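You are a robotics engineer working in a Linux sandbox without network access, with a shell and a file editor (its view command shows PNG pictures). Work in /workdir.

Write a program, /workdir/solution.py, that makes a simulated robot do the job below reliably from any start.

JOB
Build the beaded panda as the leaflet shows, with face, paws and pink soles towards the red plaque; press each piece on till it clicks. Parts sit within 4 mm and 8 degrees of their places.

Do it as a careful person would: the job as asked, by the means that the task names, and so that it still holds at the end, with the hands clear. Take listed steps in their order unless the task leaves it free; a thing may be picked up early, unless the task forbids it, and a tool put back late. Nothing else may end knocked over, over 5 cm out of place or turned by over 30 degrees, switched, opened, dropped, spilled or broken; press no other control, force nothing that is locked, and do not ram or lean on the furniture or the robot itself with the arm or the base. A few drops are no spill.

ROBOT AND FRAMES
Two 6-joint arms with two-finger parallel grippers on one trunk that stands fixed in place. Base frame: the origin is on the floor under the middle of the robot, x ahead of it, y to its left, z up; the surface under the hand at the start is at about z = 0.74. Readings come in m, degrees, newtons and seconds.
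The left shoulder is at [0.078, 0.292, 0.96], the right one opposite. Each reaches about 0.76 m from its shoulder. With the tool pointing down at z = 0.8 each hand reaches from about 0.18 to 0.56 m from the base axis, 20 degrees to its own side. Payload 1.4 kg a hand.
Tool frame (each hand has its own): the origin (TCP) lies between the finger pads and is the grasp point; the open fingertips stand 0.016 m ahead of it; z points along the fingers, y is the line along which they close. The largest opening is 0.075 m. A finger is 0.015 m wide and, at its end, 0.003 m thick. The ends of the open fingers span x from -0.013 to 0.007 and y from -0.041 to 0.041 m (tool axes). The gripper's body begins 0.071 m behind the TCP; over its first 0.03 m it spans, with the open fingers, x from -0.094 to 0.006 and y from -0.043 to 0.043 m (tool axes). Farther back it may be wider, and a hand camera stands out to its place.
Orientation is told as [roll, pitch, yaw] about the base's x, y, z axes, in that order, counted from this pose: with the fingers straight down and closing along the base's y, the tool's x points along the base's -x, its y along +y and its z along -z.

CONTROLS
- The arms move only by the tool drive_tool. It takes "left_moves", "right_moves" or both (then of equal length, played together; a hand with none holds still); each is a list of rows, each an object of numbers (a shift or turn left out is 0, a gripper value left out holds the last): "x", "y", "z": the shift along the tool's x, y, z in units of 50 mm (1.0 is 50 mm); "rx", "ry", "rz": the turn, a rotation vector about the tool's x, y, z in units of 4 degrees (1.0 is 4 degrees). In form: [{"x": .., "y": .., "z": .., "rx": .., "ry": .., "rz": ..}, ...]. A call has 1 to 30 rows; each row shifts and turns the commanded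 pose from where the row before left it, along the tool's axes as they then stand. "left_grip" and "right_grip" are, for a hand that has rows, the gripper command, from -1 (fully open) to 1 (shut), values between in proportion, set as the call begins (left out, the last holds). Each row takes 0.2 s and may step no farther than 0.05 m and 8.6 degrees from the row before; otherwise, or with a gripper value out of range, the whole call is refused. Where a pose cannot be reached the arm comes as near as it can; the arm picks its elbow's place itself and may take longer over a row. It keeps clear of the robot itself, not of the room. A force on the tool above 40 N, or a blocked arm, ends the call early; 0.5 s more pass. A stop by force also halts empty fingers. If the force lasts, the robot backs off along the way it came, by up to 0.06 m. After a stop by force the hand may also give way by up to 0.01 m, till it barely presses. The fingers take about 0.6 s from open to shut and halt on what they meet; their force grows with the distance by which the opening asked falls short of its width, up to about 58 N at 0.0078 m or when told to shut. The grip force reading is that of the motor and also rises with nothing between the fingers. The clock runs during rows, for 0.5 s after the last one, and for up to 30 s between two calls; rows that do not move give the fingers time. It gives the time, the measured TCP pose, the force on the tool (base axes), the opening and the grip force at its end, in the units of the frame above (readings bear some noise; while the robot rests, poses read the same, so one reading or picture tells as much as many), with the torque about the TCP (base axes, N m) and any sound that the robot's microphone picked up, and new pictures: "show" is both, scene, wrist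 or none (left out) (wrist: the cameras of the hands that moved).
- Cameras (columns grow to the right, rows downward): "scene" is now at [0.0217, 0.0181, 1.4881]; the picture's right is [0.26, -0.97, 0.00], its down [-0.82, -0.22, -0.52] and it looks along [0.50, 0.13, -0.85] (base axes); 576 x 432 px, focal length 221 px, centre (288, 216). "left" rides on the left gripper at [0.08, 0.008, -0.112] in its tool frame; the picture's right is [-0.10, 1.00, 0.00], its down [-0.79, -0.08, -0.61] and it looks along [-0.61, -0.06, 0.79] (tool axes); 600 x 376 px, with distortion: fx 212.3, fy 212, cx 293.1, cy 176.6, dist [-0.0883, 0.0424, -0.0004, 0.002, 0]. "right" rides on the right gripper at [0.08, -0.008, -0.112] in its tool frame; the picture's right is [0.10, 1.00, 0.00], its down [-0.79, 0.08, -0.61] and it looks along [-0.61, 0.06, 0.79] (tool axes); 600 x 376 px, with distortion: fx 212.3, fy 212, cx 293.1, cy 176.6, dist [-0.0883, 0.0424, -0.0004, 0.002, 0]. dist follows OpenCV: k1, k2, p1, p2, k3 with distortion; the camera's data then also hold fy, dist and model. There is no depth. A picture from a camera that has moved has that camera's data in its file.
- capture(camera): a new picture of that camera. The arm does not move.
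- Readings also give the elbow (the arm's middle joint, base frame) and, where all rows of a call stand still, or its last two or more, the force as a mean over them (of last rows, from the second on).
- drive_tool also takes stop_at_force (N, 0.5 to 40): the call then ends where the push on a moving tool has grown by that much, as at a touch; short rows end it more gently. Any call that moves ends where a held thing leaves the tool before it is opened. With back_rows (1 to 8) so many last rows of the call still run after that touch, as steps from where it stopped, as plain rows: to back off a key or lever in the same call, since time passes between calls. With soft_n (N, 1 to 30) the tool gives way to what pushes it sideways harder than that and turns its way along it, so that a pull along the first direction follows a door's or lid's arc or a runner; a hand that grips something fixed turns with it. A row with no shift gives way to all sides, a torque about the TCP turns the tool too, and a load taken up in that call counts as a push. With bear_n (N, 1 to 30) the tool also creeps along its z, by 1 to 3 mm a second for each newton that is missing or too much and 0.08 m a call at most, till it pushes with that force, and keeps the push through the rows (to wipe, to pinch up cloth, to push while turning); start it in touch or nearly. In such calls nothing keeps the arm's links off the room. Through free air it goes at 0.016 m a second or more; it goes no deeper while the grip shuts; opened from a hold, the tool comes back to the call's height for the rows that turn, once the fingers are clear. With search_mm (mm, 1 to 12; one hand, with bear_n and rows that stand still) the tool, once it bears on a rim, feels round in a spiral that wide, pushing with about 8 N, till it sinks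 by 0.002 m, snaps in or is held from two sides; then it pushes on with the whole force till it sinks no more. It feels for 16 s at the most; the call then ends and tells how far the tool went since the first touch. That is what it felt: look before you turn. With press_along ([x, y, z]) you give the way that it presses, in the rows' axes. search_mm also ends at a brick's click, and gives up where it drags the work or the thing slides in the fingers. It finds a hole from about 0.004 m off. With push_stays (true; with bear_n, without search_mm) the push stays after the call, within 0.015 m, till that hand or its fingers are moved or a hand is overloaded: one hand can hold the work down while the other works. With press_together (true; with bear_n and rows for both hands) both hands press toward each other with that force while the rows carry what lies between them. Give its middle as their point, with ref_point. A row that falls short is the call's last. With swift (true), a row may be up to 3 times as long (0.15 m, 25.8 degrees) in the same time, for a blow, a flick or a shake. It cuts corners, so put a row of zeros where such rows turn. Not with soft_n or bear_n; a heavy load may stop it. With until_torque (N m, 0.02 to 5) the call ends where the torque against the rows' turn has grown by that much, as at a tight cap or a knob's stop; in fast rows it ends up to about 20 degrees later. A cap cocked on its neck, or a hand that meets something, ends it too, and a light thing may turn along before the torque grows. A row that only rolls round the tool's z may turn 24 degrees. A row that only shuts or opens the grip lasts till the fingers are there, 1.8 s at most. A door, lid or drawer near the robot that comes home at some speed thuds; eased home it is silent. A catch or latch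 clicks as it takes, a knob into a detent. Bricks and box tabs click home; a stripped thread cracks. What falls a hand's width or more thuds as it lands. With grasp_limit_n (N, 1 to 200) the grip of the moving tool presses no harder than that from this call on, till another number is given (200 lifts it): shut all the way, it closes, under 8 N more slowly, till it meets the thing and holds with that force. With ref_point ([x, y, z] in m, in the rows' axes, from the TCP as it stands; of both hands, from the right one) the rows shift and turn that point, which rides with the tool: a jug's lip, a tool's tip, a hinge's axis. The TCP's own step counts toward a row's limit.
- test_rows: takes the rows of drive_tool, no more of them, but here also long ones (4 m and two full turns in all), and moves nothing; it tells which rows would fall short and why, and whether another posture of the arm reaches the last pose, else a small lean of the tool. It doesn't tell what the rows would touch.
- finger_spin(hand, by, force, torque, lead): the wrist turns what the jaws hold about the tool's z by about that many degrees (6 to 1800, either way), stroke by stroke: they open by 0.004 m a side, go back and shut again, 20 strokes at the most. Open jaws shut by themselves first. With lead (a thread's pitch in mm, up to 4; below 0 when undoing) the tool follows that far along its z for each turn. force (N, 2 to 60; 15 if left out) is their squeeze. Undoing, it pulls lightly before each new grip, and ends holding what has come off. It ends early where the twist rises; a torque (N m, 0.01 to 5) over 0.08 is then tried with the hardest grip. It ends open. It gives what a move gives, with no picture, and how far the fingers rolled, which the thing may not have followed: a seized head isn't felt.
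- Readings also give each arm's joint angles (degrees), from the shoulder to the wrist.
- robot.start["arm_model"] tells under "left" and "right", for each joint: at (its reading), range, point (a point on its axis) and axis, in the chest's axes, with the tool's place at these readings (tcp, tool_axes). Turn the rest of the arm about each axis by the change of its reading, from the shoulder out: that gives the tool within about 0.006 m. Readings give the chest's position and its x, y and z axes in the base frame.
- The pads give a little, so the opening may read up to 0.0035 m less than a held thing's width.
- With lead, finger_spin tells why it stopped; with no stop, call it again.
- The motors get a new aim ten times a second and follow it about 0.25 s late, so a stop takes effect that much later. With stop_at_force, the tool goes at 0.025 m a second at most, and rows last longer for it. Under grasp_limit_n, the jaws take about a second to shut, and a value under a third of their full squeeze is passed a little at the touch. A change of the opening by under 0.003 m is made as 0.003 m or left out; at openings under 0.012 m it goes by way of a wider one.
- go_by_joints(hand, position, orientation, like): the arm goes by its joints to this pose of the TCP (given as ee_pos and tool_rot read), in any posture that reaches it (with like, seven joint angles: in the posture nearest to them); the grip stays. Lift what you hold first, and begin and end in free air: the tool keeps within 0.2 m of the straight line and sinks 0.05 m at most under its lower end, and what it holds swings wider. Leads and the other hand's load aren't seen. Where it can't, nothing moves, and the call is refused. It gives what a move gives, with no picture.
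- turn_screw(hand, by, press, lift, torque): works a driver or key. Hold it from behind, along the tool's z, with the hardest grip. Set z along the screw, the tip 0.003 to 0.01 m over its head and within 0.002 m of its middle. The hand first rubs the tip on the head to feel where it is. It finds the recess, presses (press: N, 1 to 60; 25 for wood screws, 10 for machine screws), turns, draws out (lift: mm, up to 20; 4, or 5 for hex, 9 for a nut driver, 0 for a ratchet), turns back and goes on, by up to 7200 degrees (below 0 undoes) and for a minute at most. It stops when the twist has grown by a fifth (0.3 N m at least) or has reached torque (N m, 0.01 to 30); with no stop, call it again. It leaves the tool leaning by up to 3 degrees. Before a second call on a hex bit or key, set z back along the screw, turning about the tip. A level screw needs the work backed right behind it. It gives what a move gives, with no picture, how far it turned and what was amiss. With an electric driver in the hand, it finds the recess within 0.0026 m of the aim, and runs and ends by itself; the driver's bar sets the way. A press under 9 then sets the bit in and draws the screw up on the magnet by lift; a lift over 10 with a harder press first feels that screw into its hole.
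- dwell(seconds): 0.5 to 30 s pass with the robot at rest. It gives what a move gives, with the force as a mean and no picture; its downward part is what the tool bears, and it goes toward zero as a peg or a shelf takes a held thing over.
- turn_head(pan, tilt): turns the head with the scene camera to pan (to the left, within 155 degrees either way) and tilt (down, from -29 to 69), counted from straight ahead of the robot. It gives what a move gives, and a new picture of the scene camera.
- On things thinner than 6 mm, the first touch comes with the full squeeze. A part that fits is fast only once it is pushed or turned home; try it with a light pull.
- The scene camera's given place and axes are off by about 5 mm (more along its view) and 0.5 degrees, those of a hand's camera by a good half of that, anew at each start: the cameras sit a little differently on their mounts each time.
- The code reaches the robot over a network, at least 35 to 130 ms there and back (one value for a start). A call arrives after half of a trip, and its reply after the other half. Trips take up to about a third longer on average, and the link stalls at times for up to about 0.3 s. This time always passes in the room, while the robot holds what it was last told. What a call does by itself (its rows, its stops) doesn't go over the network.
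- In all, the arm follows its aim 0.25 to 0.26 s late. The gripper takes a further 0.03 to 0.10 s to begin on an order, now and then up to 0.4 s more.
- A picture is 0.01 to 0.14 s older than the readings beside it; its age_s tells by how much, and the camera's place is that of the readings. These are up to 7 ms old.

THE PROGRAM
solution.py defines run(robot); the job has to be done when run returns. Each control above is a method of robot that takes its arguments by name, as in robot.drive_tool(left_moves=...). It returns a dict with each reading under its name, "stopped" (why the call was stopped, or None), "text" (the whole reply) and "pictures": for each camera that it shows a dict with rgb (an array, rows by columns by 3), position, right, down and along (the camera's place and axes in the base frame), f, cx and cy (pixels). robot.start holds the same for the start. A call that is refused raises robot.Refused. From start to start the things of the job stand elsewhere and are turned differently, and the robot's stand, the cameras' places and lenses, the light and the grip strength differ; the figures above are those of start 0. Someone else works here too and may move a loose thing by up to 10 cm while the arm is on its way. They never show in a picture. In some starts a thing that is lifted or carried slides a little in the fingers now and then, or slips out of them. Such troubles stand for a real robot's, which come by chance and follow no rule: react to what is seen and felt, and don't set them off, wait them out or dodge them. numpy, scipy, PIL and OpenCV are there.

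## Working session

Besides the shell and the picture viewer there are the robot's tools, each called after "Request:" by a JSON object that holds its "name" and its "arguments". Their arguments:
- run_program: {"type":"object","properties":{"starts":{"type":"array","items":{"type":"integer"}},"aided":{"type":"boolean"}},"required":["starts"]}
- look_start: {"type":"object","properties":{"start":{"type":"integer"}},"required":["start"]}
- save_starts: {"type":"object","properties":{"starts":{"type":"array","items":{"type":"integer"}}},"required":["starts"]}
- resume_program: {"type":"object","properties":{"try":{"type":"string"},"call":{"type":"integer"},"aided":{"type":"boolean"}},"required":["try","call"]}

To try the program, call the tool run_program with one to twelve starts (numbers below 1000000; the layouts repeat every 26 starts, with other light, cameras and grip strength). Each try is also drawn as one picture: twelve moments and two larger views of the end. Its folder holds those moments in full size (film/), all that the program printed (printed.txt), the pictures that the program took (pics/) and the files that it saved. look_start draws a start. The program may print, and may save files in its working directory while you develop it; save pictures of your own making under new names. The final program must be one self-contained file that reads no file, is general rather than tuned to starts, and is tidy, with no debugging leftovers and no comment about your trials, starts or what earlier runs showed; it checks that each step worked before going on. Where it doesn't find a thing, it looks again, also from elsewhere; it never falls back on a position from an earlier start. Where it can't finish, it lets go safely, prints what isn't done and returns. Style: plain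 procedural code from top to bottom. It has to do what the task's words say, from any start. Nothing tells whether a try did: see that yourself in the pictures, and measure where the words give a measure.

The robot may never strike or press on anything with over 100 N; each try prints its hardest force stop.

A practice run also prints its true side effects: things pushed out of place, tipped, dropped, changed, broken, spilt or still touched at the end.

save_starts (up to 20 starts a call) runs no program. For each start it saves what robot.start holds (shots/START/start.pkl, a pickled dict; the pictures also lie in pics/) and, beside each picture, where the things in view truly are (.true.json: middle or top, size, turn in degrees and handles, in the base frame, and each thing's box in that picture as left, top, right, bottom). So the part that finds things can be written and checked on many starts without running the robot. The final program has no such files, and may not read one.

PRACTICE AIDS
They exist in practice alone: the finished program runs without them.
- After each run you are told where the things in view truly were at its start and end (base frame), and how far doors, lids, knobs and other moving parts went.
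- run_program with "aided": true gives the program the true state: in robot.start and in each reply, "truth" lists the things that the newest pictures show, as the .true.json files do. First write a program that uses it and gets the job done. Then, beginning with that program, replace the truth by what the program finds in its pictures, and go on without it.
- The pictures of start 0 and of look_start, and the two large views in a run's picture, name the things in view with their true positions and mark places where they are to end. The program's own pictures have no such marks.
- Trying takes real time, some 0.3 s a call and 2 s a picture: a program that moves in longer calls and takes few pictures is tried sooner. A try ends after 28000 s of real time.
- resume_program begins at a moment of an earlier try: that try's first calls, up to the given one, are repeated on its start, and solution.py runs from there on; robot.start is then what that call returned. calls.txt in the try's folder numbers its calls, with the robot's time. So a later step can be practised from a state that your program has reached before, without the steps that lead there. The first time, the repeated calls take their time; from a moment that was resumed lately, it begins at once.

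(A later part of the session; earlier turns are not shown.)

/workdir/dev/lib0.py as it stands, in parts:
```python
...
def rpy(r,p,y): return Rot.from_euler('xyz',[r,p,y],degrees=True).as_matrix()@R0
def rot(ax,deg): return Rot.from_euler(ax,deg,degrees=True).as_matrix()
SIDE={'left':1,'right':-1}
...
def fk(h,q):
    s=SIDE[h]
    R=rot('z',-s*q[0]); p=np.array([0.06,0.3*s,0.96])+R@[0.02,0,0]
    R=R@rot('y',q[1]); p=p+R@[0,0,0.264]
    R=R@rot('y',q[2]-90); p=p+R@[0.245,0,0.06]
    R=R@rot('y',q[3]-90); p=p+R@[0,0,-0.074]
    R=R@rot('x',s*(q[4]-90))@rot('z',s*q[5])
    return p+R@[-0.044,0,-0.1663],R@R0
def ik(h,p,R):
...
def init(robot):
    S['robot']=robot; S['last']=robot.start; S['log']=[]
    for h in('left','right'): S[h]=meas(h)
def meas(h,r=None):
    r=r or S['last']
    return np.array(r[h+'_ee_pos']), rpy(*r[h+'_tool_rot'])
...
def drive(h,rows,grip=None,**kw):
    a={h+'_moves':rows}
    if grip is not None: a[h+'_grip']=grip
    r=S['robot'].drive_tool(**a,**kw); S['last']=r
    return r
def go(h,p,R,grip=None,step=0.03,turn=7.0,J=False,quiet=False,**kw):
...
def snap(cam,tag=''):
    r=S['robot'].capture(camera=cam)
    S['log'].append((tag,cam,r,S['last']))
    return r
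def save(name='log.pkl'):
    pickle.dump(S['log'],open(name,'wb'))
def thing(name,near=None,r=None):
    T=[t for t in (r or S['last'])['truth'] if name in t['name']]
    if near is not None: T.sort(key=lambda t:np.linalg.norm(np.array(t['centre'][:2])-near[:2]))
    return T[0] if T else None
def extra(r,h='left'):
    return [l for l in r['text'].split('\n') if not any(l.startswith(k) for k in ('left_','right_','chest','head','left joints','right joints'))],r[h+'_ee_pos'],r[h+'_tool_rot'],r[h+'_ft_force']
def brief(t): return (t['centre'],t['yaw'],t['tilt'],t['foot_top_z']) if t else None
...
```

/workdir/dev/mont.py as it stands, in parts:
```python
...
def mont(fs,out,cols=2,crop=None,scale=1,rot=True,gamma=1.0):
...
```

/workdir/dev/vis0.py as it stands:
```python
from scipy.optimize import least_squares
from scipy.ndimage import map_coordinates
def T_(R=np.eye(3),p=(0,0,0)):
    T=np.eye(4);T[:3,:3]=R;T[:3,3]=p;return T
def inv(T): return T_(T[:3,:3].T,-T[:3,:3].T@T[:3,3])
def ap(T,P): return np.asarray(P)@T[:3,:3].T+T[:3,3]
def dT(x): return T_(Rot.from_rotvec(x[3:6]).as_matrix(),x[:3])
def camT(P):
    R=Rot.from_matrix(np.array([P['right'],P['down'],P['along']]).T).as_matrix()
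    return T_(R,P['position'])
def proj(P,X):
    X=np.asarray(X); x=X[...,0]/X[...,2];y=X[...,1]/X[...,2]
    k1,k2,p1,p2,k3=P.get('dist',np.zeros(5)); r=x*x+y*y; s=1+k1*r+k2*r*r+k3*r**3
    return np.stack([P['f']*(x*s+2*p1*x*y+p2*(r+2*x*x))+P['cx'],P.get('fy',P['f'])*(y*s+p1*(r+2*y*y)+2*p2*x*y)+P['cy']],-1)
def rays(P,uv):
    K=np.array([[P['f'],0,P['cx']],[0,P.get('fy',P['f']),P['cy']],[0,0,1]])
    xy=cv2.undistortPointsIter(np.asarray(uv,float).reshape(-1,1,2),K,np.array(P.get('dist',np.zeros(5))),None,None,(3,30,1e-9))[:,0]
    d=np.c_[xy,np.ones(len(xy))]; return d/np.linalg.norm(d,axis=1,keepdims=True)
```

```bash
cd /workdir; cat > /tmp/t.py <<'EOF'
for f in ('lib0','vis0'): exec(open(f'dev/{f}.py').read())
import glob
np.set_printoptions(precision=2)
def grav(h,q):
    a=np.radians([q[1],q[1]+q[2]-90,q[1]+q[2]+q[3]-180])
    p,R=fk(h,q); az=rot('z',-SIDE[h]*q[0]); zt=az.T@R[:,2]
    w=0.15*zt[0]*0.9; f=0.25*np.cos(a[1]-0.24)*1.6+w; u=0.264*np.sin(a[0])*3.0+f
    return np.array([0,u,f,w,0.1*zt[1]*0.9,0])*9.8
for D in sorted(glob.glob('runs/*'))[-2:]:
  J=pickle.load(open(D+'/J.pkl','rb'))
  V=[j for j in J if j[0]=='right' and j[4]]
  k=[i for i,j in enumerate(V) if j[4]['centre'][2]<0.8][0]
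  print('dropped at',k,V[k][4]['tilt'],[np.round(j[2][1].T@(j[4]['centre']-j[2][0])*1e3) for j in V[:k:max(1,k//5)]])
  for h in ('left','right'):
    V=[j for j in J if j[0]==h and j[4] and j[4]['centre'][2]>0.8]
    if len(V)<20: continue
    Q=np.array([(j[1]+ik(h,*j[2]))/2 for j in V]); G=np.array([grav(h,q) for q in Q]); Dn=np.array([np.sign(j[1]-j[3]) for j in V]); C=np.array([j[4]['centre'] for j in V])
    yaw=np.array([j[4]['yaw'] for j in V]);tilt=np.array([j[4]['tilt'] for j in V])
    for name,use in (('off+shift',[1,0,0,1,0,0]),('off+shift+rot',[1,0,0,1,0,1]),('off+shift+sag',[1,1,0,1,0,0]),('off+shift+sag+play',[1,1,1,1,0,0]),('+gain',[1,1,1,1,1,0])):
        def f(x):
            y=x[3:].reshape(6,6)*np.array(use)[:,None]; r=[]
            for q,g,d,c in zip(Q,G,Dn,C):
                p,R=fk(h,q+y[0]+y[1]*g+y[2]*d+y[4]*(q-Q.mean(0))/57)
                p=p+R@x[:3]/1e3; b=np.array([.06,.3*SIDE[h],.96]); p=b+ap(dT(np.r_[y[3,:3]/1e3,np.radians(y[5,3:])]),p-b)
                r.append((p-c)*1e3)
            return np.r_[np.ravel(r),x/np.r_[[20]*3,[4]*6,[.3]*6,[.5]*6,[30]*6,[2]*6,[2]*6]*.5]
        s=least_squares(f,np.zeros(39),max_nfev=10,loss='soft_l1'); e=s.fun[:-39].reshape(-1,3)
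        y=s.x[3:].reshape(6,6)
        print(D[-6:],h,name,1.48*np.median(abs(e),0),s.x[:3],*[y[i] for i in range(6) if use[i]])
        if name=='off+shift+sag+play': print(np.round(np.array([fk(h,q)[1].T@r for q,r in zip(Q,e)])[::4].T,1))
EOF
time python3 /tmp/t.py
```

```text
dropped at 10 6 [array([1., 1., 8.]), array([ 2., -2.,  8.]), array([ 3., -1.,  7.]), array([ 1., -1.,  8.]), array([ 5., -2.,  8.])]
start3 left off+shift [0.84 1.04 1.62] [-13.37   0.98   6.26] [ 0.46 -0.08  0.54  5.43  0.82 -0.79] [23.05 -0.79 -3.65  0.    0.    0.  ]
start3 left off+shift+rot [0.69 1.08 0.81] [-13.52   1.08   3.64] [ 0.49 -0.38 -0.05  5.91  1.55 -0.79] [22.27 -0.91 -9.65  0.   -0.    0.  ] [ 0.    0.   -0.    0.55  0.01 -0.37]
start3 left off+shift+sag [1.68 2.54 1.72] [-15.3    1.11   4.71] [ 1.32  0.5   1.14  4.71  1.82 -0.92] [-0.   -0.07  0.03 -0.06  2.99 -0.  ] [22.6   1.25 -2.32  0.    0.    0.  ]
start3 left off+shift+sag+play [1.41 2.01 1.39] [-15.08   1.07   4.61] [ 1.17  0.47  1.26  4.65  1.51 -0.97] [ 0.   -0.06 -0.04  0.02  2.47  0.  ] [-0.13 -0.07 -0.04 -0.02 -0.1  -0.5 ] [22.44  1.17 -2.48  0.    0.    0.  ]
[[-12.   -3.3  -1.2  -0.9  -2.1   0.1 -18.4  -0.3  -0.8   0.7   0.2  -1.1   0.3  -3.7   1.6  -1.3  -1.    0.4]
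 [ -5.4  -2.    0.1   3.5  -0.   -0.6 -12.7   2.3  -1.4   0.5  -0.5   2.6   1.1   1.4   1.2  -1.7   4.2   0.9]
 [ -6.    2.6   1.    0.6   1.1   2.2 -11.5   0.7  -1.2   1.1  -1.1  -0.2  -0.2  -0.2   1.8  -0.6  -1.1   2.1]]
start3 left +gain [1.77 2.59 1.37] [-16.1    0.25   0.33] [ 1.34  4.12 -1.35  3.04  1.12 -0.65] [-0.   -0.49  0.55  1.19  0.14 -0.  ] [ 0.22 -0.09  0.12 -0.03 -0.27  0.08] [17.08  4.98 -1.21  0.   -0.    0.  ] [-1.46  1.63 -0.86  1.61  0.97  1.65]
dropped at 8 11 [array([0., 1., 8.]), array([ 2., -0.,  8.]), array([ 1., -1.,  8.]), array([ 0., -1.,  8.]), array([3., 1., 6.]), array([3., 0., 7.]), array([ 1., -0.,  8.]), array([ 0., -0.,  7.])]
start7 left off+shift [0.46 0.84 0.53] [ 0.27 -1.2   5.48] [ 0.16 -0.08  0.03 -2.04  0.71  0.04] [-8.8  -0.49 -0.67  0.    0.    0.  ]
start7 left off+shift+rot [0.45 0.86 0.5 ] [ 0.26 -1.21  5.45] [ 0.12  0.44 -0.01 -2.05  0.69  0.04] [-9.03 -0.47 -0.42 -0.   -0.   -0.  ] [ 0.   -0.    0.   -0.   -0.46 -0.03]
start7 left off+shift+sag [0.59 1.21 0.79] [ 0.26 -0.76  1.53] [ 0.    0.27  0.98 -1.99  0.28  0.58] [ 0.   -0.01 -0.16 -0.51  0.16  0.  ] [-6.4  -0.93 -1.44  0.    0.    0.  ]
start7 left off+shift+sag+play [0.65 1.12 0.82] [ 0.29 -0.76  1.4 ] [-0.05  0.37  1.07 -1.98  0.17  0.57] [-0.   -0.02 -0.19 -0.49  0.04 -0.  ] [-0.08 -0.02 -0.04 -0.01  0.03 -0.22] [-6.44 -0.82 -1.37  0.    0.    0.  ]
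[[-1.2 -0.2 -0.7 -0.1 -0.3  0.6  0.9  0.1 -0.4  1.2  0.1 -0.7 -0.2 -0.   0.7  0.1  0.  -1.2]
 [-0.7 -0.7  0.1 -0.  -2.3 -0.2 -1.4  0.8 -0.5 -0.9  1.5  0.7 -0.  -0.1 -0.3  0.9  1.  -2.2]
 [-0.3  1.1  0.6 -1.2 -0.6  0.2  1.9  0.4  0.7  0.4 -1.5 -0.1 -0.6  0.5 -0.6 -0.1 -1.3 -0.2]]
start7 left +gain [0.71 0.69 0.59] [ 0.22 -0.81  1.55] [ 0.19  0.1   2.38 -2.75  0.67  0.61] [-0.   -0.11 -0.27  0.38  0.46 -0.  ] [-0.1   0.02  0.   -0.04 -0.02 -0.24] [-4.31 -1.55 -1.37 -0.   -0.    0.  ] [ 0.73  0.79 -0.26  0.83  1.05  0.11]
real	0m21.326s
user	0m21.383s
sys	0m0.072s
```

```bash
cd /workdir; cat > /tmp/e1.py <<'EOF'
def run(robot):
    init(robot)
    out=open('out.txt','w')
    h='left'
    # gripper outline: left hand pointing forward, seen by the right hand from above
    Rr=rpy(0,0,90)
    go('right',[0.30,-0.08,1.02],rpy(8,0,60),J=True,quiet=True)
    for g in (-1,0.45):
        for roll in (-90,0,90):
            R=rpy(0,-75,0)@rot('z',roll)
            p=np.array([0.42,0.03,0.95])-R@[-0.044,0,0]
            if go(h,p,R,J=True,grip=g): snap('right','grip')
    go('right',[0.25,-0.45,1.0],rpy(0,0,0),quiet=True,J=True)
    t=thing('body',None,robot.start); c=np.array(t['centre']); R=rpy(0,0,-20)
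    go(h,[c[0],c[1],0.90],R,grip=-1,J=True,quiet=True); go(h,c+[0,0,0.002],R,quiet=True); drive(h,[{}]*3,grip=1); go(h,[c[0],c[1],0.88],R,quiet=True)
    pl=thing('plinth',r=robot.start); g=np.array(pl['centre'])+rot('z',pl['yaw'])@[-0.012,0.002,0]
    p=np.array([g[0],g[1],0.88]); go(h,p,R,quiet=True); p[2]=0.818; go(h,p,R,quiet=True)
    for i in range(4):
        t=thing('body',g,snap(h)); e=g-t['centre']; e[2]=-0.003; p=p+e*0.9; go(h,p,R,quiet=True,step=.003)
    p=p-[0,0,0.014]; go(h,p,R,step=0.002,quiet=True); print(brief(thing('body',g,snap(h))),file=out)
    pm,Rm=meas(h); q=ik(h,pm,Rm); Jv=np.array([(fk(h,q+0.01*np.eye(6)[i])[0]-fk(h,q)[0])/np.radians(0.01) for i in range(6)])
    for F in range(4,40,3):
        r=go(h,*fk(h,q+np.degrees(Jv@[0,0,-F]/[80,80,80,10,10,10])),quiet=True,step=0.004); print(F,extra(r),file=out)
        if r.get('heard'): break
    go(h,pm,Rm,quiet=True,step=.008)
    for a in (-20,-40,-60,-80):
        r=go(h,pm,rot('z',a)@Rm,quiet=True); s=snap(h); print(a,extra(r),r['left_moment'],brief(thing('body',g,s)),brief(thing('plinth',g,s)),file=out)
    R=rot('z',-80)@Rm
    for d in ([0,0,0.03],[0.0,0.1,0.03],[0,0.1,0]):
        r=go(h,pm+d,R,quiet=True); s=snap(h); print(d,extra(r),brief(thing('body',g,s)),brief(thing('plinth',g,s)),file=out)
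    drive(h,[{}]*3,grip=-1); go(h,pm+[0,0.1,0.1],R,quiet=True)
    save()
EOF
cat dev/lib0.py dev/vis0.py /tmp/e1.py > solution.py
```

```text
(no output)
```

Request:
{"name": "run_program", "arguments": {"starts": [20], "aided": true}}

```text
start 20: the program ran to its end; ended at 60 s after 52 calls; force stops 0; side effects: none; picture: runs/013_start20/film.png
truly, at the start (base frame, m): panda plinth middle [0.379, 0.159, 0.757], turned 170.0 degrees; panda body middle [0.406, 0.297, 0.769], turned -123.0 degrees; panda shoulder yoke middle [0.226, 0.197, 0.753], turned -69.0 degrees; panda head middle [0.25, 0.282, 0.765], turned -4.0 degrees; panda ear middle [0.486, 0.29, 0.749], turned 155.0 degrees; panda foot middle [0.26, 0.058, 0.751], turned 162.0 degrees; panda ear middle [0.507, -0.061, 0.749], turned -26.0 degrees; panda foot middle [0.521, 0.069, 0.751], turned -149.0 degrees; panda tail middle [0.494, 0.231, 0.749], turned 167.0 degrees; bamboo stalk middle [0.463, -0.154, 0.808], turned -107.0 degrees; bamboo sprig middle [0.381, -0.005, 0.753], turned 74.0 degrees; stalk holder middle [0.463, -0.154, 0.755], turned -107.0 degrees; sample sign middle [0.615, 0.398, 0.757], turned -84.0 degrees; leaflet middle [0.677, 0.041, 0.873], turned -87.0 degrees
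truly, at the end (base frame, m): panda plinth middle [0.39, 0.271, 0.757], turned 91.0 degrees; panda body middle [0.388, 0.259, 0.791], turned 157.0 degrees; panda shoulder yoke middle [0.226, 0.197, 0.753], turned -69.0 degrees; panda head middle [0.25, 0.282, 0.765], turned -4.0 degrees; panda ear middle [0.486, 0.29, 0.749], turned 155.0 degrees; panda foot middle [0.26, 0.058, 0.751], turned 162.0 degrees; panda ear middle [0.507, -0.061, 0.749], turned -26.0 degrees; panda foot middle [0.521, 0.069, 0.751], turned -149.0 degrees; panda tail middle [0.494, 0.231, 0.749], turned 167.0 degrees; bamboo stalk middle [0.463, -0.154, 0.808], turned -107.0 degrees; bamboo sprig middle [0.381, -0.005, 0.753], turned 74.0 degrees; sample sign middle [0.615, 0.398, 0.757], turned -84.0 degrees; leaflet middle [0.677, 0.041, 0.873], turned -87.0 degrees; sample figure middle [0.721, 0.405, 0.822], turned -82.0 degrees; stalk holder middle [0.463, -0.154, 0.755], turned -107.0 degrees
UNREACHABLE right [ 0.3  -0.08  1.02] [ 41.1565  25.332   64.6701  92.5969  82.4313 -19.0154]
go left [ 0.42  -0.014  0.95 ] err mm [0.3 0.6 1.7] deg [-0.   0.2  0.1] F [-0.3, 0.3, -0.6] 
go left [0.4086 0.03   0.9075] err mm [-0.2 -0.1 -0.4] deg [-0.2  0.1  0.1] F [-0.4, 0.0, -0.5] 
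go left [0.42  0.074 0.95 ] err mm [ 0.2 -0.5  0.2] deg [-0.   0.1  0.2] F [-0.2, 0.5, 0.4] 
go left [ 0.42  -0.014  0.95 ] err mm [ 0.7 -0.5 -0.2] deg [0.1 0.  0.1] F [-0.3, 2.1, 0.2] 
go left [0.4086 0.03   0.9075] err mm [ 0.6 -1.   0.9] deg [-0.2 -0.1  0. ] F [0.6, -0.7, 0.5] 
go left [0.42  0.074 0.95 ] err mm [-0.2 -1.6 -0.3] deg [-0.1 -0.   0. ] F [-0.1, 0.7, 0.3]
```

```bash
cd /workdir; D=$(ls -d runs/*|tail -1); cut -c1-230 $D/out.txt; cat > /tmp/t.py <<EOF
for f in ('lib0','vis0','mont'): exec(open(f'dev/{f}.py').read())
L=pickle.load(open('$D/log.pkl','rb')); o=[]
for t,c,r,l in L:
    if t!='grip': continue
    P=r['pictures'][c]; p,R=meas('left',l); T=inv(camT(P))@T_(R,p)
    Ct=inv(T)[:3,3]; side=abs(Ct[1])>abs(Ct[0]+.044)
    u,v=np.meshgrid(np.arange(-0.13,0.12,0.0005)+(0 if side else 0.005),np.arange(-0.17,0.04,0.0005))
    X=np.stack([u,0*u+np.sign(Ct[1])*l['left_grip_width']/2,v],-1) if side else np.stack([0*u+(0 if Ct[0]>0 else -0.044),u,v],-1)
    uv=proj(P,ap(T,X)).astype(np.float32); im=cv2.remap(P['rgb'][:,:,::-1].copy(),uv[...,0],uv[...,1],cv2.INTER_CUBIC)
    im=(255*(im/255.)**0.6).astype(np.uint8)
    for k in range(0,500,40): im[::4,(k+20-(0 if side else 10))%500]=(0,0,255)
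    for k in range(20,420,40): im[k,::4]=(0,0,255)
    cv2.circle(im,(260 if side else 250,340),3,(255,0,0),-1); o.append(im); print(side,Ct,l['left_grip_width'])
mont(o,'/tmp/m.png',cols=3,rot=False)
EOF
python3 /tmp/t.py
```

```text
([0.39, 0.156, 0.793], -123.0, 2, [0.763, 0.823])
4 (['clock: 41.6'], [0.3941, 0.161, 0.7965], [-0.4, 0.1, -19.9], [-2.8, -0.2, 4.8])
7 (['clock: 42.5'], [0.3937, 0.1601, 0.7965], [-0.3, 0.0, -19.9], [-0.7, -0.2, 5.8])
10 (['clock: 43.5'], [0.3934, 0.1606, 0.7958], [-0.3, 0.0, -19.9], [0.4, -0.9, 10.6])
13 (['clock: 44.5'], [0.3934, 0.1601, 0.7959], [-0.3, 0.0, -20.0], [-0.6, 0.2, 12.8])
16 (['clock: 45.5'], [0.3935, 0.1608, 0.7954], [-0.3, 0.0, -19.9], [0.4, -0.7, 17.6])
19 (['clock: 46.5', 'heard: snap'], [0.3935, 0.1608, 0.7949], [0.2, 0.1, -19.9], [-2.8, -1.1, 18.2])
-20 (['clock: 49.2'], [0.395, 0.1602, 0.7952], [-0.2, -0.2, -39.4], [-1.0, 0.3, -0.5]) [0.04, -0.12, 0.07] ([0.392, 0.157, 0.791], -142.0, 0, [0.762, 0.821]) ([0.382, 0.164, 0.757], 151.0, 0, [0.74, 0.774])
-40 (['clock: 50.5'], [0.3955, 0.1557, 0.7947], [-1.0, -1.2, -58.9], [-1.5, -0.9, 0.0]) [0.02, 0.15, 0.13] ([0.391, 0.152, 0.791], -162.0, 0, [0.762, 0.821]) ([0.384, 0.162, 0.757], 132.0, 0, [0.74, 0.774])
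-60 (['clock: 51.9'], [0.3968, 0.1544, 0.7953], [-0.2, -1.7, -78.9], [2.2, -0.9, 2.2]) [-0.33, 0.14, 0.05] ([0.393, 0.151, 0.793], 178.0, 2, [0.762, 0.823]) ([0.391, 0.164, 0.759], 112.0, 2, [0.74, 0.778])
-80 (['clock: 53.2'], [0.4005, 0.1512, 0.7961], [1.1, -2.1, -99.3], [1.4, -0.5, -1.1]) [-0.22, 0.09, 0.07] ([0.397, 0.148, 0.795], 158.0, 4, [0.763, 0.827]) ([0.401, 0.161, 0.761], 91.0, 4, [0.739, 0.782])
[0, 0, 0.03] (['clock: 54.2'], [0.3892, 0.1597, 0.8187], [-1.8, -1.0, -99.4], [1.5, -2.1, -3.1]) ([0.384, 0.156, 0.817], 157.0, 3, [0.786, 0.847]) ([0.387, 0.169, 0.783], 91.0, 3, [0.762, 0.804])
[0.0, 0.1, 0.03] (['clock: 55.7'], [0.3883, 0.257, 0.8206], [-1.6, -1.2, -99.7], [2.6, 0.7, -3.6]) ([0.385, 0.257, 0.819], 157.0, 3, [0.788, 0.85]) ([0.388, 0.271, 0.786], 91.0, 3, [0.763, 0.808])
[0, 0.1, 0] (['clock: 56.7'], [0.3892, 0.2561, 0.7956], [-1.2, -1.1, -99.9], [0.7, 0.2, 0.1]) ([0.387, 0.257, 0.795], 157.0, 3, [0.764, 0.826]) ([0.39, 0.271, 0.761], 91.0, 3, [0.739, 0.783])
False [ 0.3844 -0.0646 -0.2216] 0.0749
True [-0.1099 -0.4281 -0.2215] 0.0749
False [-0.4708  0.0662 -0.2227] 0.0749
False [ 0.3829 -0.0677 -0.2224] 0.0203
True [-0.1093 -0.4275 -0.2208] 0.0203
False [-0.4706  0.0668 -0.2205] 0.0203
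```

View /tmp/m.png

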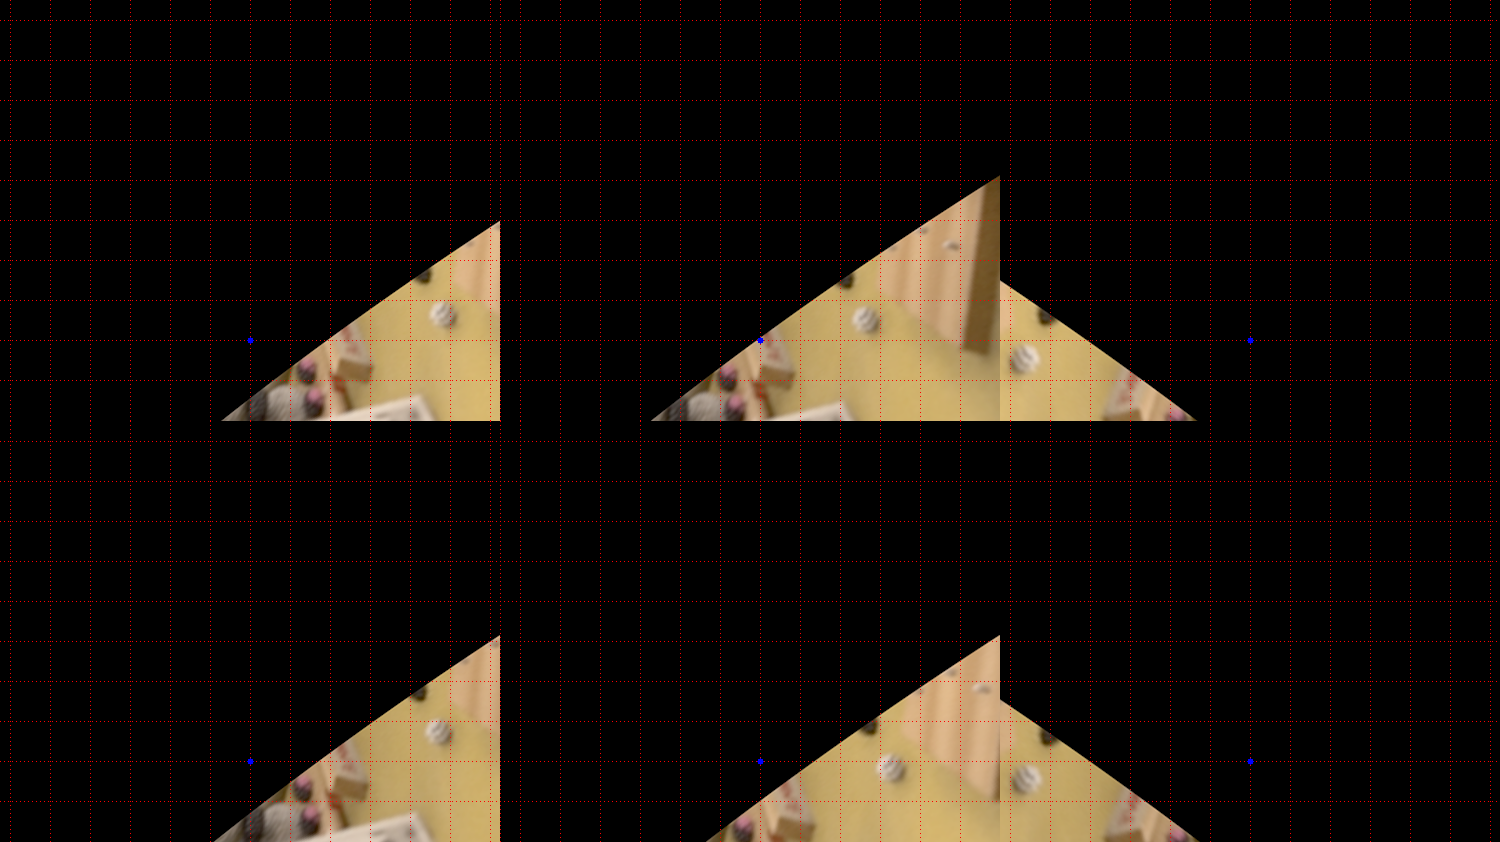

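```bash
cd /workdir; ls; ls dev runs; cat dev/lib0.py; cat dev/vis0.py
```

```text
dev
pics
runs
shots
solution.py
start0
dev:
lib0.py
mont.py
pl0.py
vis0.py

runs:
002_start1
004_start1
005_start1
006_start1
007_start20
008_start20
009_start3
010_start20
011_start20
012_start3
012_start7
013_start20
import numpy as np, cv2, pickle, os, time
from scipy.spatial.transform import Rotation as Rot
np.set_printoptions(precision=4,suppress=True,linewidth=160)
R0=np.diag([-1.,1,-1])
def rpy(r,p,y): return Rot.from_euler('xyz',[r,p,y],degrees=True).as_matrix()@R0
def rot(ax,deg): return Rot.from_euler(ax,deg,degrees=True).as_matrix()
SIDE={'left':1,'right':-1}
LIM=np.array([[-148,173],[-88,118],[2,175],[-88,88],[2,178],[-118,118.]])
FORE=np.hypot(0.245,0.06); FA=np.arctan2(0.06,0.245)
def fk(h,q):
    s=SIDE[h]
    R=rot('z',-s*q[0]); p=np.array([0.06,0.3*s,0.96])+R@[0.02,0,0]
    R=R@rot('y',q[1]); p=p+R@[0,0,0.264]
    R=R@rot('y',q[2]-90); p=p+R@[0.245,0,0.06]
    R=R@rot('y',q[3]-90); p=p+R@[0,0,-0.074]
    R=R@rot('x',s*(q[4]-90))@rot('z',s*q[5])
    return p+R@[-0.044,0,-0.1663],R@R0
def ik(h,p,R):
    s=SIDE[h]
    w=p+R@[-0.044,0,-0.1663]-[0.06,0.3*s,0.96]
    az=np.degrees(np.arctan2(w[1],w[0]))
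    A=rot('z',-az)@R@R0
    b,c,d=Rot.from_matrix(A).as_euler('YXZ',degrees=True)
    u=np.hypot(w[0],w[1])-0.02+0.074*np.sin(np.radians(b)); v=w[2]+0.074*np.cos(np.radians(b))
    L=np.hypot(u,v)
    if L>0.264+FORE-0.002 or L<0.05: return None
    q2=np.arctan2(u,v)-np.arccos((0.264**2+L*L-FORE**2)/(2*0.264*L))
    q4=np.pi-np.arccos((0.264**2+FORE**2-L*L)/(2*0.264*FORE))+FA
    q2,q4=np.degrees([q2,q4])
    return np.array([-s*az,q2,q4,b-q2-q4+180,90+s*c,s*d])
def ok(h,p,R,m=2):
    q=ik(h,np.array(p,float),R)
    return q is not None and np.all(q>LIM[:,0]+m) and np.all(q<LIM[:,1]-m)
S={}
def init(robot):
    S['robot']=robot; S['last']=robot.start; S['log']=[]
    for h in('left','right'): S[h]=meas(h)
def meas(h,r=None):
    r=r or S['last']
    return np.array(r[h+'_ee_pos']), rpy(*r[h+'_tool_rot'])
def joints(h,r=None):
    r=r or S['last']
    return np.delete(r[h+'_joint angles'],2)
def rows_of(poses):
    rows=[]
    for (p0,Ra),(p1,Rb) in zip(poses,poses[1:]):
        d=Ra.T@(p1-p0)/0.05; w=Rot.from_matrix(Ra.T@Rb).as_rotvec(degrees=True)/4
        rows.append(dict(zip(('x','y','z','rx','ry','rz'),map(float,[*d,*w]))))
    return rows
def line(p0,Ra,p1,R1,step=0.03,turn=7.0):
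    rv=Rot.from_matrix(Ra.T@R1).as_rotvec()
    n=max(1,int(np.ceil(np.linalg.norm(p1-p0)/step)),int(np.ceil(np.degrees(np.linalg.norm(rv))/turn)))
    return [(p0+(p1-p0)*t,Ra@Rot.from_rotvec(rv*t).as_matrix()) for t in np.linspace(0,1,n+1)]
def jline(h,p0,Ra,p1,R1,step=0.04,turn=8.0):
    q0,q1=ik(h,p0,Ra),ik(h,p1,R1)
    if q0 is None: q0=joints(h)
    for n in range(1,200):
        P=[(p0,Ra)]+[fk(h,q0+(q1-q0)*t) for t in np.linspace(0,1,n+1)[1:]]
        if all(np.linalg.norm(a[0]-b[0])<step and Rot.from_matrix(a[1].T@b[1]).magnitude()<np.radians(turn) for a,b in zip(P,P[1:])): return P
def drive(h,rows,grip=None,**kw):
    a={h+'_moves':rows}
    if grip is not None: a[h+'_grip']=grip
    r=S['robot'].drive_tool(**a,**kw); S['last']=r
    return r
def go(h,p,R,grip=None,step=0.03,turn=7.0,J=False,quiet=False,**kw):
    p=np.array(p,float)
    if not ok(h,p,R,0.5):
        print('UNREACHABLE',h,p,ik(h,p,R)); return None
    P=jline(h,*S[h],p,R) if J else line(*S[h],p,R,step,turn)
    if not all(ok(h,*x,0) for x in P[1:]): P=jline(h,*S[h],p,R)
    rows=rows_of(P)
    while rows:
        r=drive(h,rows[:30],grip,**kw); rows=rows[30:]
        if r['stopped']: break
    S[h]=(p,R)
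    pm,Rm=meas(h)
    if r['stopped']: S[h]=(pm,Rm)
    if not quiet or r['stopped']: print('go',h,np.round(p,4),'err mm',np.round((pm-p)*1000,1),'deg',np.round(Rot.from_matrix(Rm@R.T).as_rotvec(degrees=True),1),'F',r[h+'_ft_force'],r['stopped'] or '')
    return r
def snap(cam,tag=''):
    r=S['robot'].capture(camera=cam)
    S['log'].append((tag,cam,r,S['last']))
    return r
def save(name='log.pkl'):
    pickle.dump(S['log'],open(name,'wb'))
def thing(name,near=None,r=None):
    T=[t for t in (r or S['last'])['truth'] if name in t['name']]
    if near is not None: T.sort(key=lambda t:np.linalg.norm(np.array(t['centre'][:2])-near[:2]))
    return T[0] if T else None
def extra(r,h='left'):
    return [l for l in r['text'].split('\n') if not any(l.startswith(k) for k in ('left_','right_','chest','head','left joints','right joints'))],r[h+'_ee_pos'],r[h+'_tool_rot'],r[h+'_ft_force']
def brief(t): return (t['centre'],t['yaw'],t['tilt'],t['foot_top_z']) if t else None
def sync(h,p,R):
    r=S['robot'].go_by_joints(hand=h,position=[float(x) for x in p],orientation=[float(x) for x in Rot.from_matrix(R@R0).as_euler('xyz',degrees=True)]); S['last']=r; S[h]=(np.array(p),R); return r
from scipy.optimize import least_squares
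from scipy.ndimage import map_coordinates
def T_(R=np.eye(3),p=(0,0,0)):
    T=np.eye(4);T[:3,:3]=R;T[:3,3]=p;return T
def inv(T): return T_(T[:3,:3].T,-T[:3,:3].T@T[:3,3])
def ap(T,P): return np.asarray(P)@T[:3,:3].T+T[:3,3]
def dT(x): return T_(Rot.from_rotvec(x[3:6]).as_matrix(),x[:3])
def camT(P):
    R=Rot.from_matrix(np.array([P['right'],P['down'],P['along']]).T).as_matrix()
    return T_(R,P['position'])
def proj(P,X):
    X=np.asarray(X); x=X[...,0]/X[...,2];y=X[...,1]/X[...,2]
    k1,k2,p1,p2,k3=P.get('dist',np.zeros(5)); r=x*x+y*y; s=1+k1*r+k2*r*r+k3*r**3
    return np.stack([P['f']*(x*s+2*p1*x*y+p2*(r+2*x*x))+P['cx'],P.get('fy',P['f'])*(y*s+p1*(r+2*y*y)+2*p2*x*y)+P['cy']],-1)
def rays(P,uv):
    K=np.array([[P['f'],0,P['cx']],[0,P.get('fy',P['f']),P['cy']],[0,0,1]])
    xy=cv2.undistortPointsIter(np.asarray(uv,float).reshape(-1,1,2),K,np.array(P.get('dist',np.zeros(5))),None,None,(3,30,1e-9))[:,0]
    d=np.c_[xy,np.ones(len(xy))]; return d/np.linalg.norm(d,axis=1,keepdims=True)
```

```bash
cd /workdir; cat dev/pl0.py; cat dev/mont.py; ls shots/0 shots/0/pics; cat shots/0/pics/000_scene.true.json | head -c 5000
```

```text
from scipy.ndimage import gaussian_filter1d
HALF=np.array([0.07,0.06]); HT=0.022; RND=0.002
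def plinth_outline(C,r=None):
    r=RND if r is None else r
    a,b=HALF-r
    cs=np.array([[-a,-b],[a,-b],[a,b],[-a,b]]); ns=np.array([[0,-1],[1,0],[0,1],[-1,0]])
    seen=[(C[:2]-cs[i])@ns[i]>r for i in range(4)]
    P=[];Tn=[];K=[]
    for i in range(4):
        p,q=cs[i],cs[(i+1)%4]
        for t in np.linspace(0.03,0.97,28):
            P.append([*(p+(q-p)*t),r if seen[i] else HT-r]);Tn.append([*(q-p),0]);K.append(int(seen[i]))
        if seen[i]!=seen[i-1]:
            for z in (0.008,0.012,0.016): P.append([*p,z]);Tn.append([0,0,1]);K.append(2)
    P=np.array(P);Tn=np.array(Tn,float);Tn/=np.linalg.norm(Tn,axis=1,keepdims=True)
    m=np.cross(Tn,P-C);m/=np.linalg.norm(m,axis=1,keepdims=True)
    m*=np.sign(((P-[0,0,HT/2])*m).sum(1))[:,None]
    return P+r*m,Tn,m,np.array(K)
def sample(img,uv):
    return cv2.remap(img,uv[...,0].astype(np.float32),uv[...,1].astype(np.float32),cv2.INTER_CUBIC,borderMode=cv2.BORDER_REPLICATE)
def woodiness(c):
    c=np.maximum(c,0)+6
    return np.log(c[...,0]*c[...,2]/c[...,1]**2)
def edge_points(P,T,W):
    img=P['rgb'].astype(np.float32)
    X,Tn,m,K=plinth_outline(inv(T)[:3,3])
    uv=proj(P,ap(T,X)); t=proj(P,ap(T,X+Tn*1e-4))-uv; t/=np.linalg.norm(t,axis=1,keepdims=True)
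    n=t[:,::-1]*[1,-1]; n*=np.sign(((proj(P,ap(T,X+m*1e-4))-uv)*n).sum(1))[:,None]
    s=np.arange(-W-4,W+4.1,0.5)
    prof=np.mean([sample(img,uv[:,None]+n[:,None]*s[None,:,None]+t[:,None]*k) for k in (-2,-1,0,1,2)],0)
    w=gaussian_filter1d(woodiness(prof),2,axis=1,order=1)*-2
    lum=np.log(prof.clip(0).sum(2)+15); l=gaussian_filter1d(lum,2,axis=1,order=1)*2
    sc=np.where(K[:,None]==0,w,np.where(K[:,None]==1,l+0.5*w,0.7*l+w))
    i=8+np.argmax(sc[:,8:-8],1); j=np.arange(len(i))
    ins=np.mean([prof[j,i-k] for k in (4,5,6,7)],0); out=np.mean([prof[j,i+k] for k in (4,5,6,7)],0)
    d=out-ins
    g=gaussian_filter1d((prof*d[:,None]).sum(2),1.6,axis=1,order=1)
    loc=np.array([g[j,i+k] for k in range(-3,4)]).T; k=np.clip(np.argmax(loc,1),1,5)
    a,b,c=loc[j,k-1],loc[j,k],loc[j,k+1]
    off=s[i]+0.5*(k-3+np.clip(0.5*(a-c)/np.minimum(a-2*b+c,-1e-6),-1,1))
    rg=lambda c:np.log((c[:,0].clip(0)+3)/(c[:,1].clip(0)+3)); gb=lambda c:np.log((c[:,1].clip(0)+3)/(c[:,2].clip(0)+3))
    good=(sc[j,i]>0.035)&(rg(ins)>rg(out)+0.06)&(ins[:,0]>35)&(out[:,0]>45)&(gb(out)>0.25)&(rg(out)>0.03)&(ap(T,X)[:,2]>0.03)
    good&=(uv[:,0]>8)&(uv[:,0]<img.shape[1]-8)&(uv[:,1]>8)&(uv[:,1]<img.shape[0]-8)
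    return X[good],(uv+n*off[:,None])[good],n[good],K[good]
def fit_plinth(P,T,Ws=(20,10,5,3,2)):
    for W in Ws:
        X,uv,n,K=edge_points(P,T,W)
        if len(X)<12: return None
        c=T[:3,3]
        mk=lambda x:T_(p=c)@dT(x)@T_(p=-c)@T
        f=lambda x:np.r_[((proj(P,ap(mk(x),X))-uv)*n).sum(1),x[:3]/0.02,x[3:]/0.05]
        s=least_squares(f,np.zeros(6),loss='cauchy',f_scale=max(W/6,0.4),x_scale=[.001]*3+[.01]*3); T=mk(s.x)
    return T,X,uv,n,K,s.fun[:-6]
import cv2,glob,sys,numpy as np
def mont(fs,out,cols=2,crop=None,scale=1,rot=True,gamma=1.0):
    ims=[]
    for f in fs:
        im=cv2.imread(f) if isinstance(f,str) else f
        if rot: im=cv2.rotate(im,cv2.ROTATE_180)
        if crop: im=im[crop[1]:crop[3],crop[0]:crop[2]]
        if scale!=1: im=cv2.resize(im,None,fx=scale,fy=scale,interpolation=cv2.INTER_CUBIC)
        if gamma!=1: im=(255*(im/255.)**gamma).astype(np.uint8)
        im=im.copy()
        if isinstance(f,str): cv2.putText(im,f.split('/')[-1][:-4],(3,12),0,0.45,(0,255,255),1)
        ims.append(im)
    while len(ims)%cols: ims.append(ims[0]*0)
    cv2.imwrite(out,np.vstack([np.hstack(ims[i:i+cols]) for i in range(0,len(ims),cols)]))
shots/0:
pics
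start.pkl

shots/0/pics:
000_left.json
000_left.png
000_left.true.json
000_right.json
000_right.png
000_right.true.json
000_scene.json
000_scene.png
000_scene.true.json
{"time_s": 0.0, "things": [{"name": "panda plinth", "centre": [0.444, 0.236, 0.757], "size": [0.14, 0.12, 0.034], "yaw": 14.0, "tilt": 0, "foot_top_z": [0.74, 0.774], "box": [246, 197, 280, 230]}, {"name": "panda body", "centre": [0.576, 0.165, 0.769], "size": [0.056, 0.056, 0.058], "yaw": -11.0, "tilt": 0, "foot_top_z": [0.74, 0.798], "box": [283, 183, 296, 196]}, {"name": "panda shoulder yoke", "centre": [0.575, -0.123, 0.753], "size": [0.057, 0.059, 0.027], "yaw": 78.0, "tilt": 0, "foot_top_z": [0.74, 0.767]}, {"name": "panda head", "centre": [0.59, 0.33, 0.765], "size": [0.054, 0.053, 0.05], "yaw": -121.0, "tilt": 0, "foot_top_z": [0.74, 0.79]}, {"name": "panda ear", "centre": [0.574, -0.017, 0.749], "size": [0.022, 0.022, 0.018], "yaw": -149.0, "tilt": 0, "foot_top_z": [0.74, 0.758]}, {"name": "panda foot", "centre": [0.399, 0.076, 0.751], "size": [0.024, 0.03, 0.022], "yaw": -150.0, "tilt": 0, "foot_top_z": [0.74, 0.762], "box": [297, 229, 304, 236]}, {"name": "panda ear", "centre": [0.509, -0.204, 0.749], "size": [0.022, 0.022, 0.018], "yaw": 151.0, "tilt": 0, "foot_top_z": [0.74, 0.758]}, {"name": "panda foot", "centre": [0.3, 0.157, 0.751], "size": [0.024, 0.03, 0.022], "yaw": -66.0, "tilt": 0, "foot_top_z": [0.74, 0.762], "box": [269, 247, 275, 256]}, {"name": "panda tail", "centre": [0.444, 0.385, 0.749], "size": [0.02, 0.02, 0.019], "yaw": -59.0, "tilt": 0, "foot_top_z": [0.74, 0.759]}, {"name": "bamboo stalk", "centre": [0.393, -0.114, 0.808], "size": [0.012, 0.012, 0.124], "yaw": -60.0, "tilt": 0, "foot_top_z": [0.746, 0.87], "box": [351, 230, 362, 245]}, {"name": "bamboo sprig", "centre": [0.502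, 0.038, 0.753], "size": [0.045, 0.051, 0.026], "yaw": -152.0, "tilt": 0, "foot_top_z": [0.74, 0.766], "box": [308, 207, 321, 218]}, {"name": "stalk holder", "centre": [0.393, -0.114, 0.755], "size": [0.05, 0.05, 0.03], "yaw": -60.0, "tilt": 0, "foot_top_z": [0.74, 0.77], "box": [342, 236, 362, 255]}]}
```

View /workdir/start0/pics/000_scene.png

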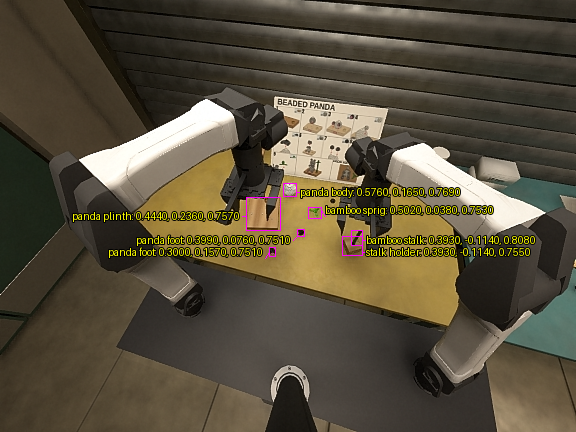

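```bash
cd /workdir; ls runs/006_start1 runs/006_start1/pics | head -80; python3 -c "
import pickle
L=pickle.load(open('runs/006_start1/log.pkl','rb'))
for t,c,r,l in L: print(t,c,end='; ')
print()
print(L[0][2]['truth'][0] if 'truth' in L[0][2] else None)
"
```

```text
runs/006_start1:
calls.txt
film
film.png
log.pkl
pics
printed.txt
solution.py

runs/006_start1/pics:
000_left.json
000_left.png
000_right.json
000_right.png
000_scene.json
000_scene.png
003_right.json
003_right.png
006_right.json
006_right.png
008_right.json
008_right.png
010_right.json
010_right.png
012_right.json
012_right.png
019_left.json
019_left.png
021_left.json
021_left.png
024_left.json
024_left.png
026_left.json
026_left.png
031_left.json
031_left.png
034_left.json
034_left.png
036_left.json
036_left.png
041_left.json
041_left.png
044_left.json
044_left.png
046_left.json
046_left.png
051_left.json
051_left.png
054_left.json
054_left.png
056_left.json
056_left.png
061_left.json
061_left.png
064_left.json
064_left.png
066_left.json
066_left.png
073_right.json
073_right.png
078_right.json
078_right.png
083_right.json
083_right.png
088_right.json
088_right.png
091_right.json
091_right.png
094_right.json
094_right.png
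 right;  right;  right;  right;  right;  left;  left;  left;  left;  left;  left;  left;  left;  left;  left;  left;  left;  left;  left;  left;  left;  right;  right;  right;  right;  right;  right; 
{'name': 'panda plinth', 'centre': [0.501, 0.023, 0.757], 'size': [0.14, 0.12, 0.034], 'yaw': -102.0, 'tilt': 0, 'foot_top_z': [0.74, 0.774]}
```

```bash
cd /workdir; python3 -c "
import sys; sys.path.insert(0,'dev')
from mont import mont
import glob
fs=sorted(glob.glob('runs/006_start1/pics/*_left.png'))[1:]+sorted(glob.glob('runs/006_start1/pics/*_right.png'))[1:]
print(len(fs))
mont(fs[:12],'/tmp/m.png',cols=3)
mont(fs[12:27],'/tmp/m2.png',cols=3)
"
```

```text
27
```

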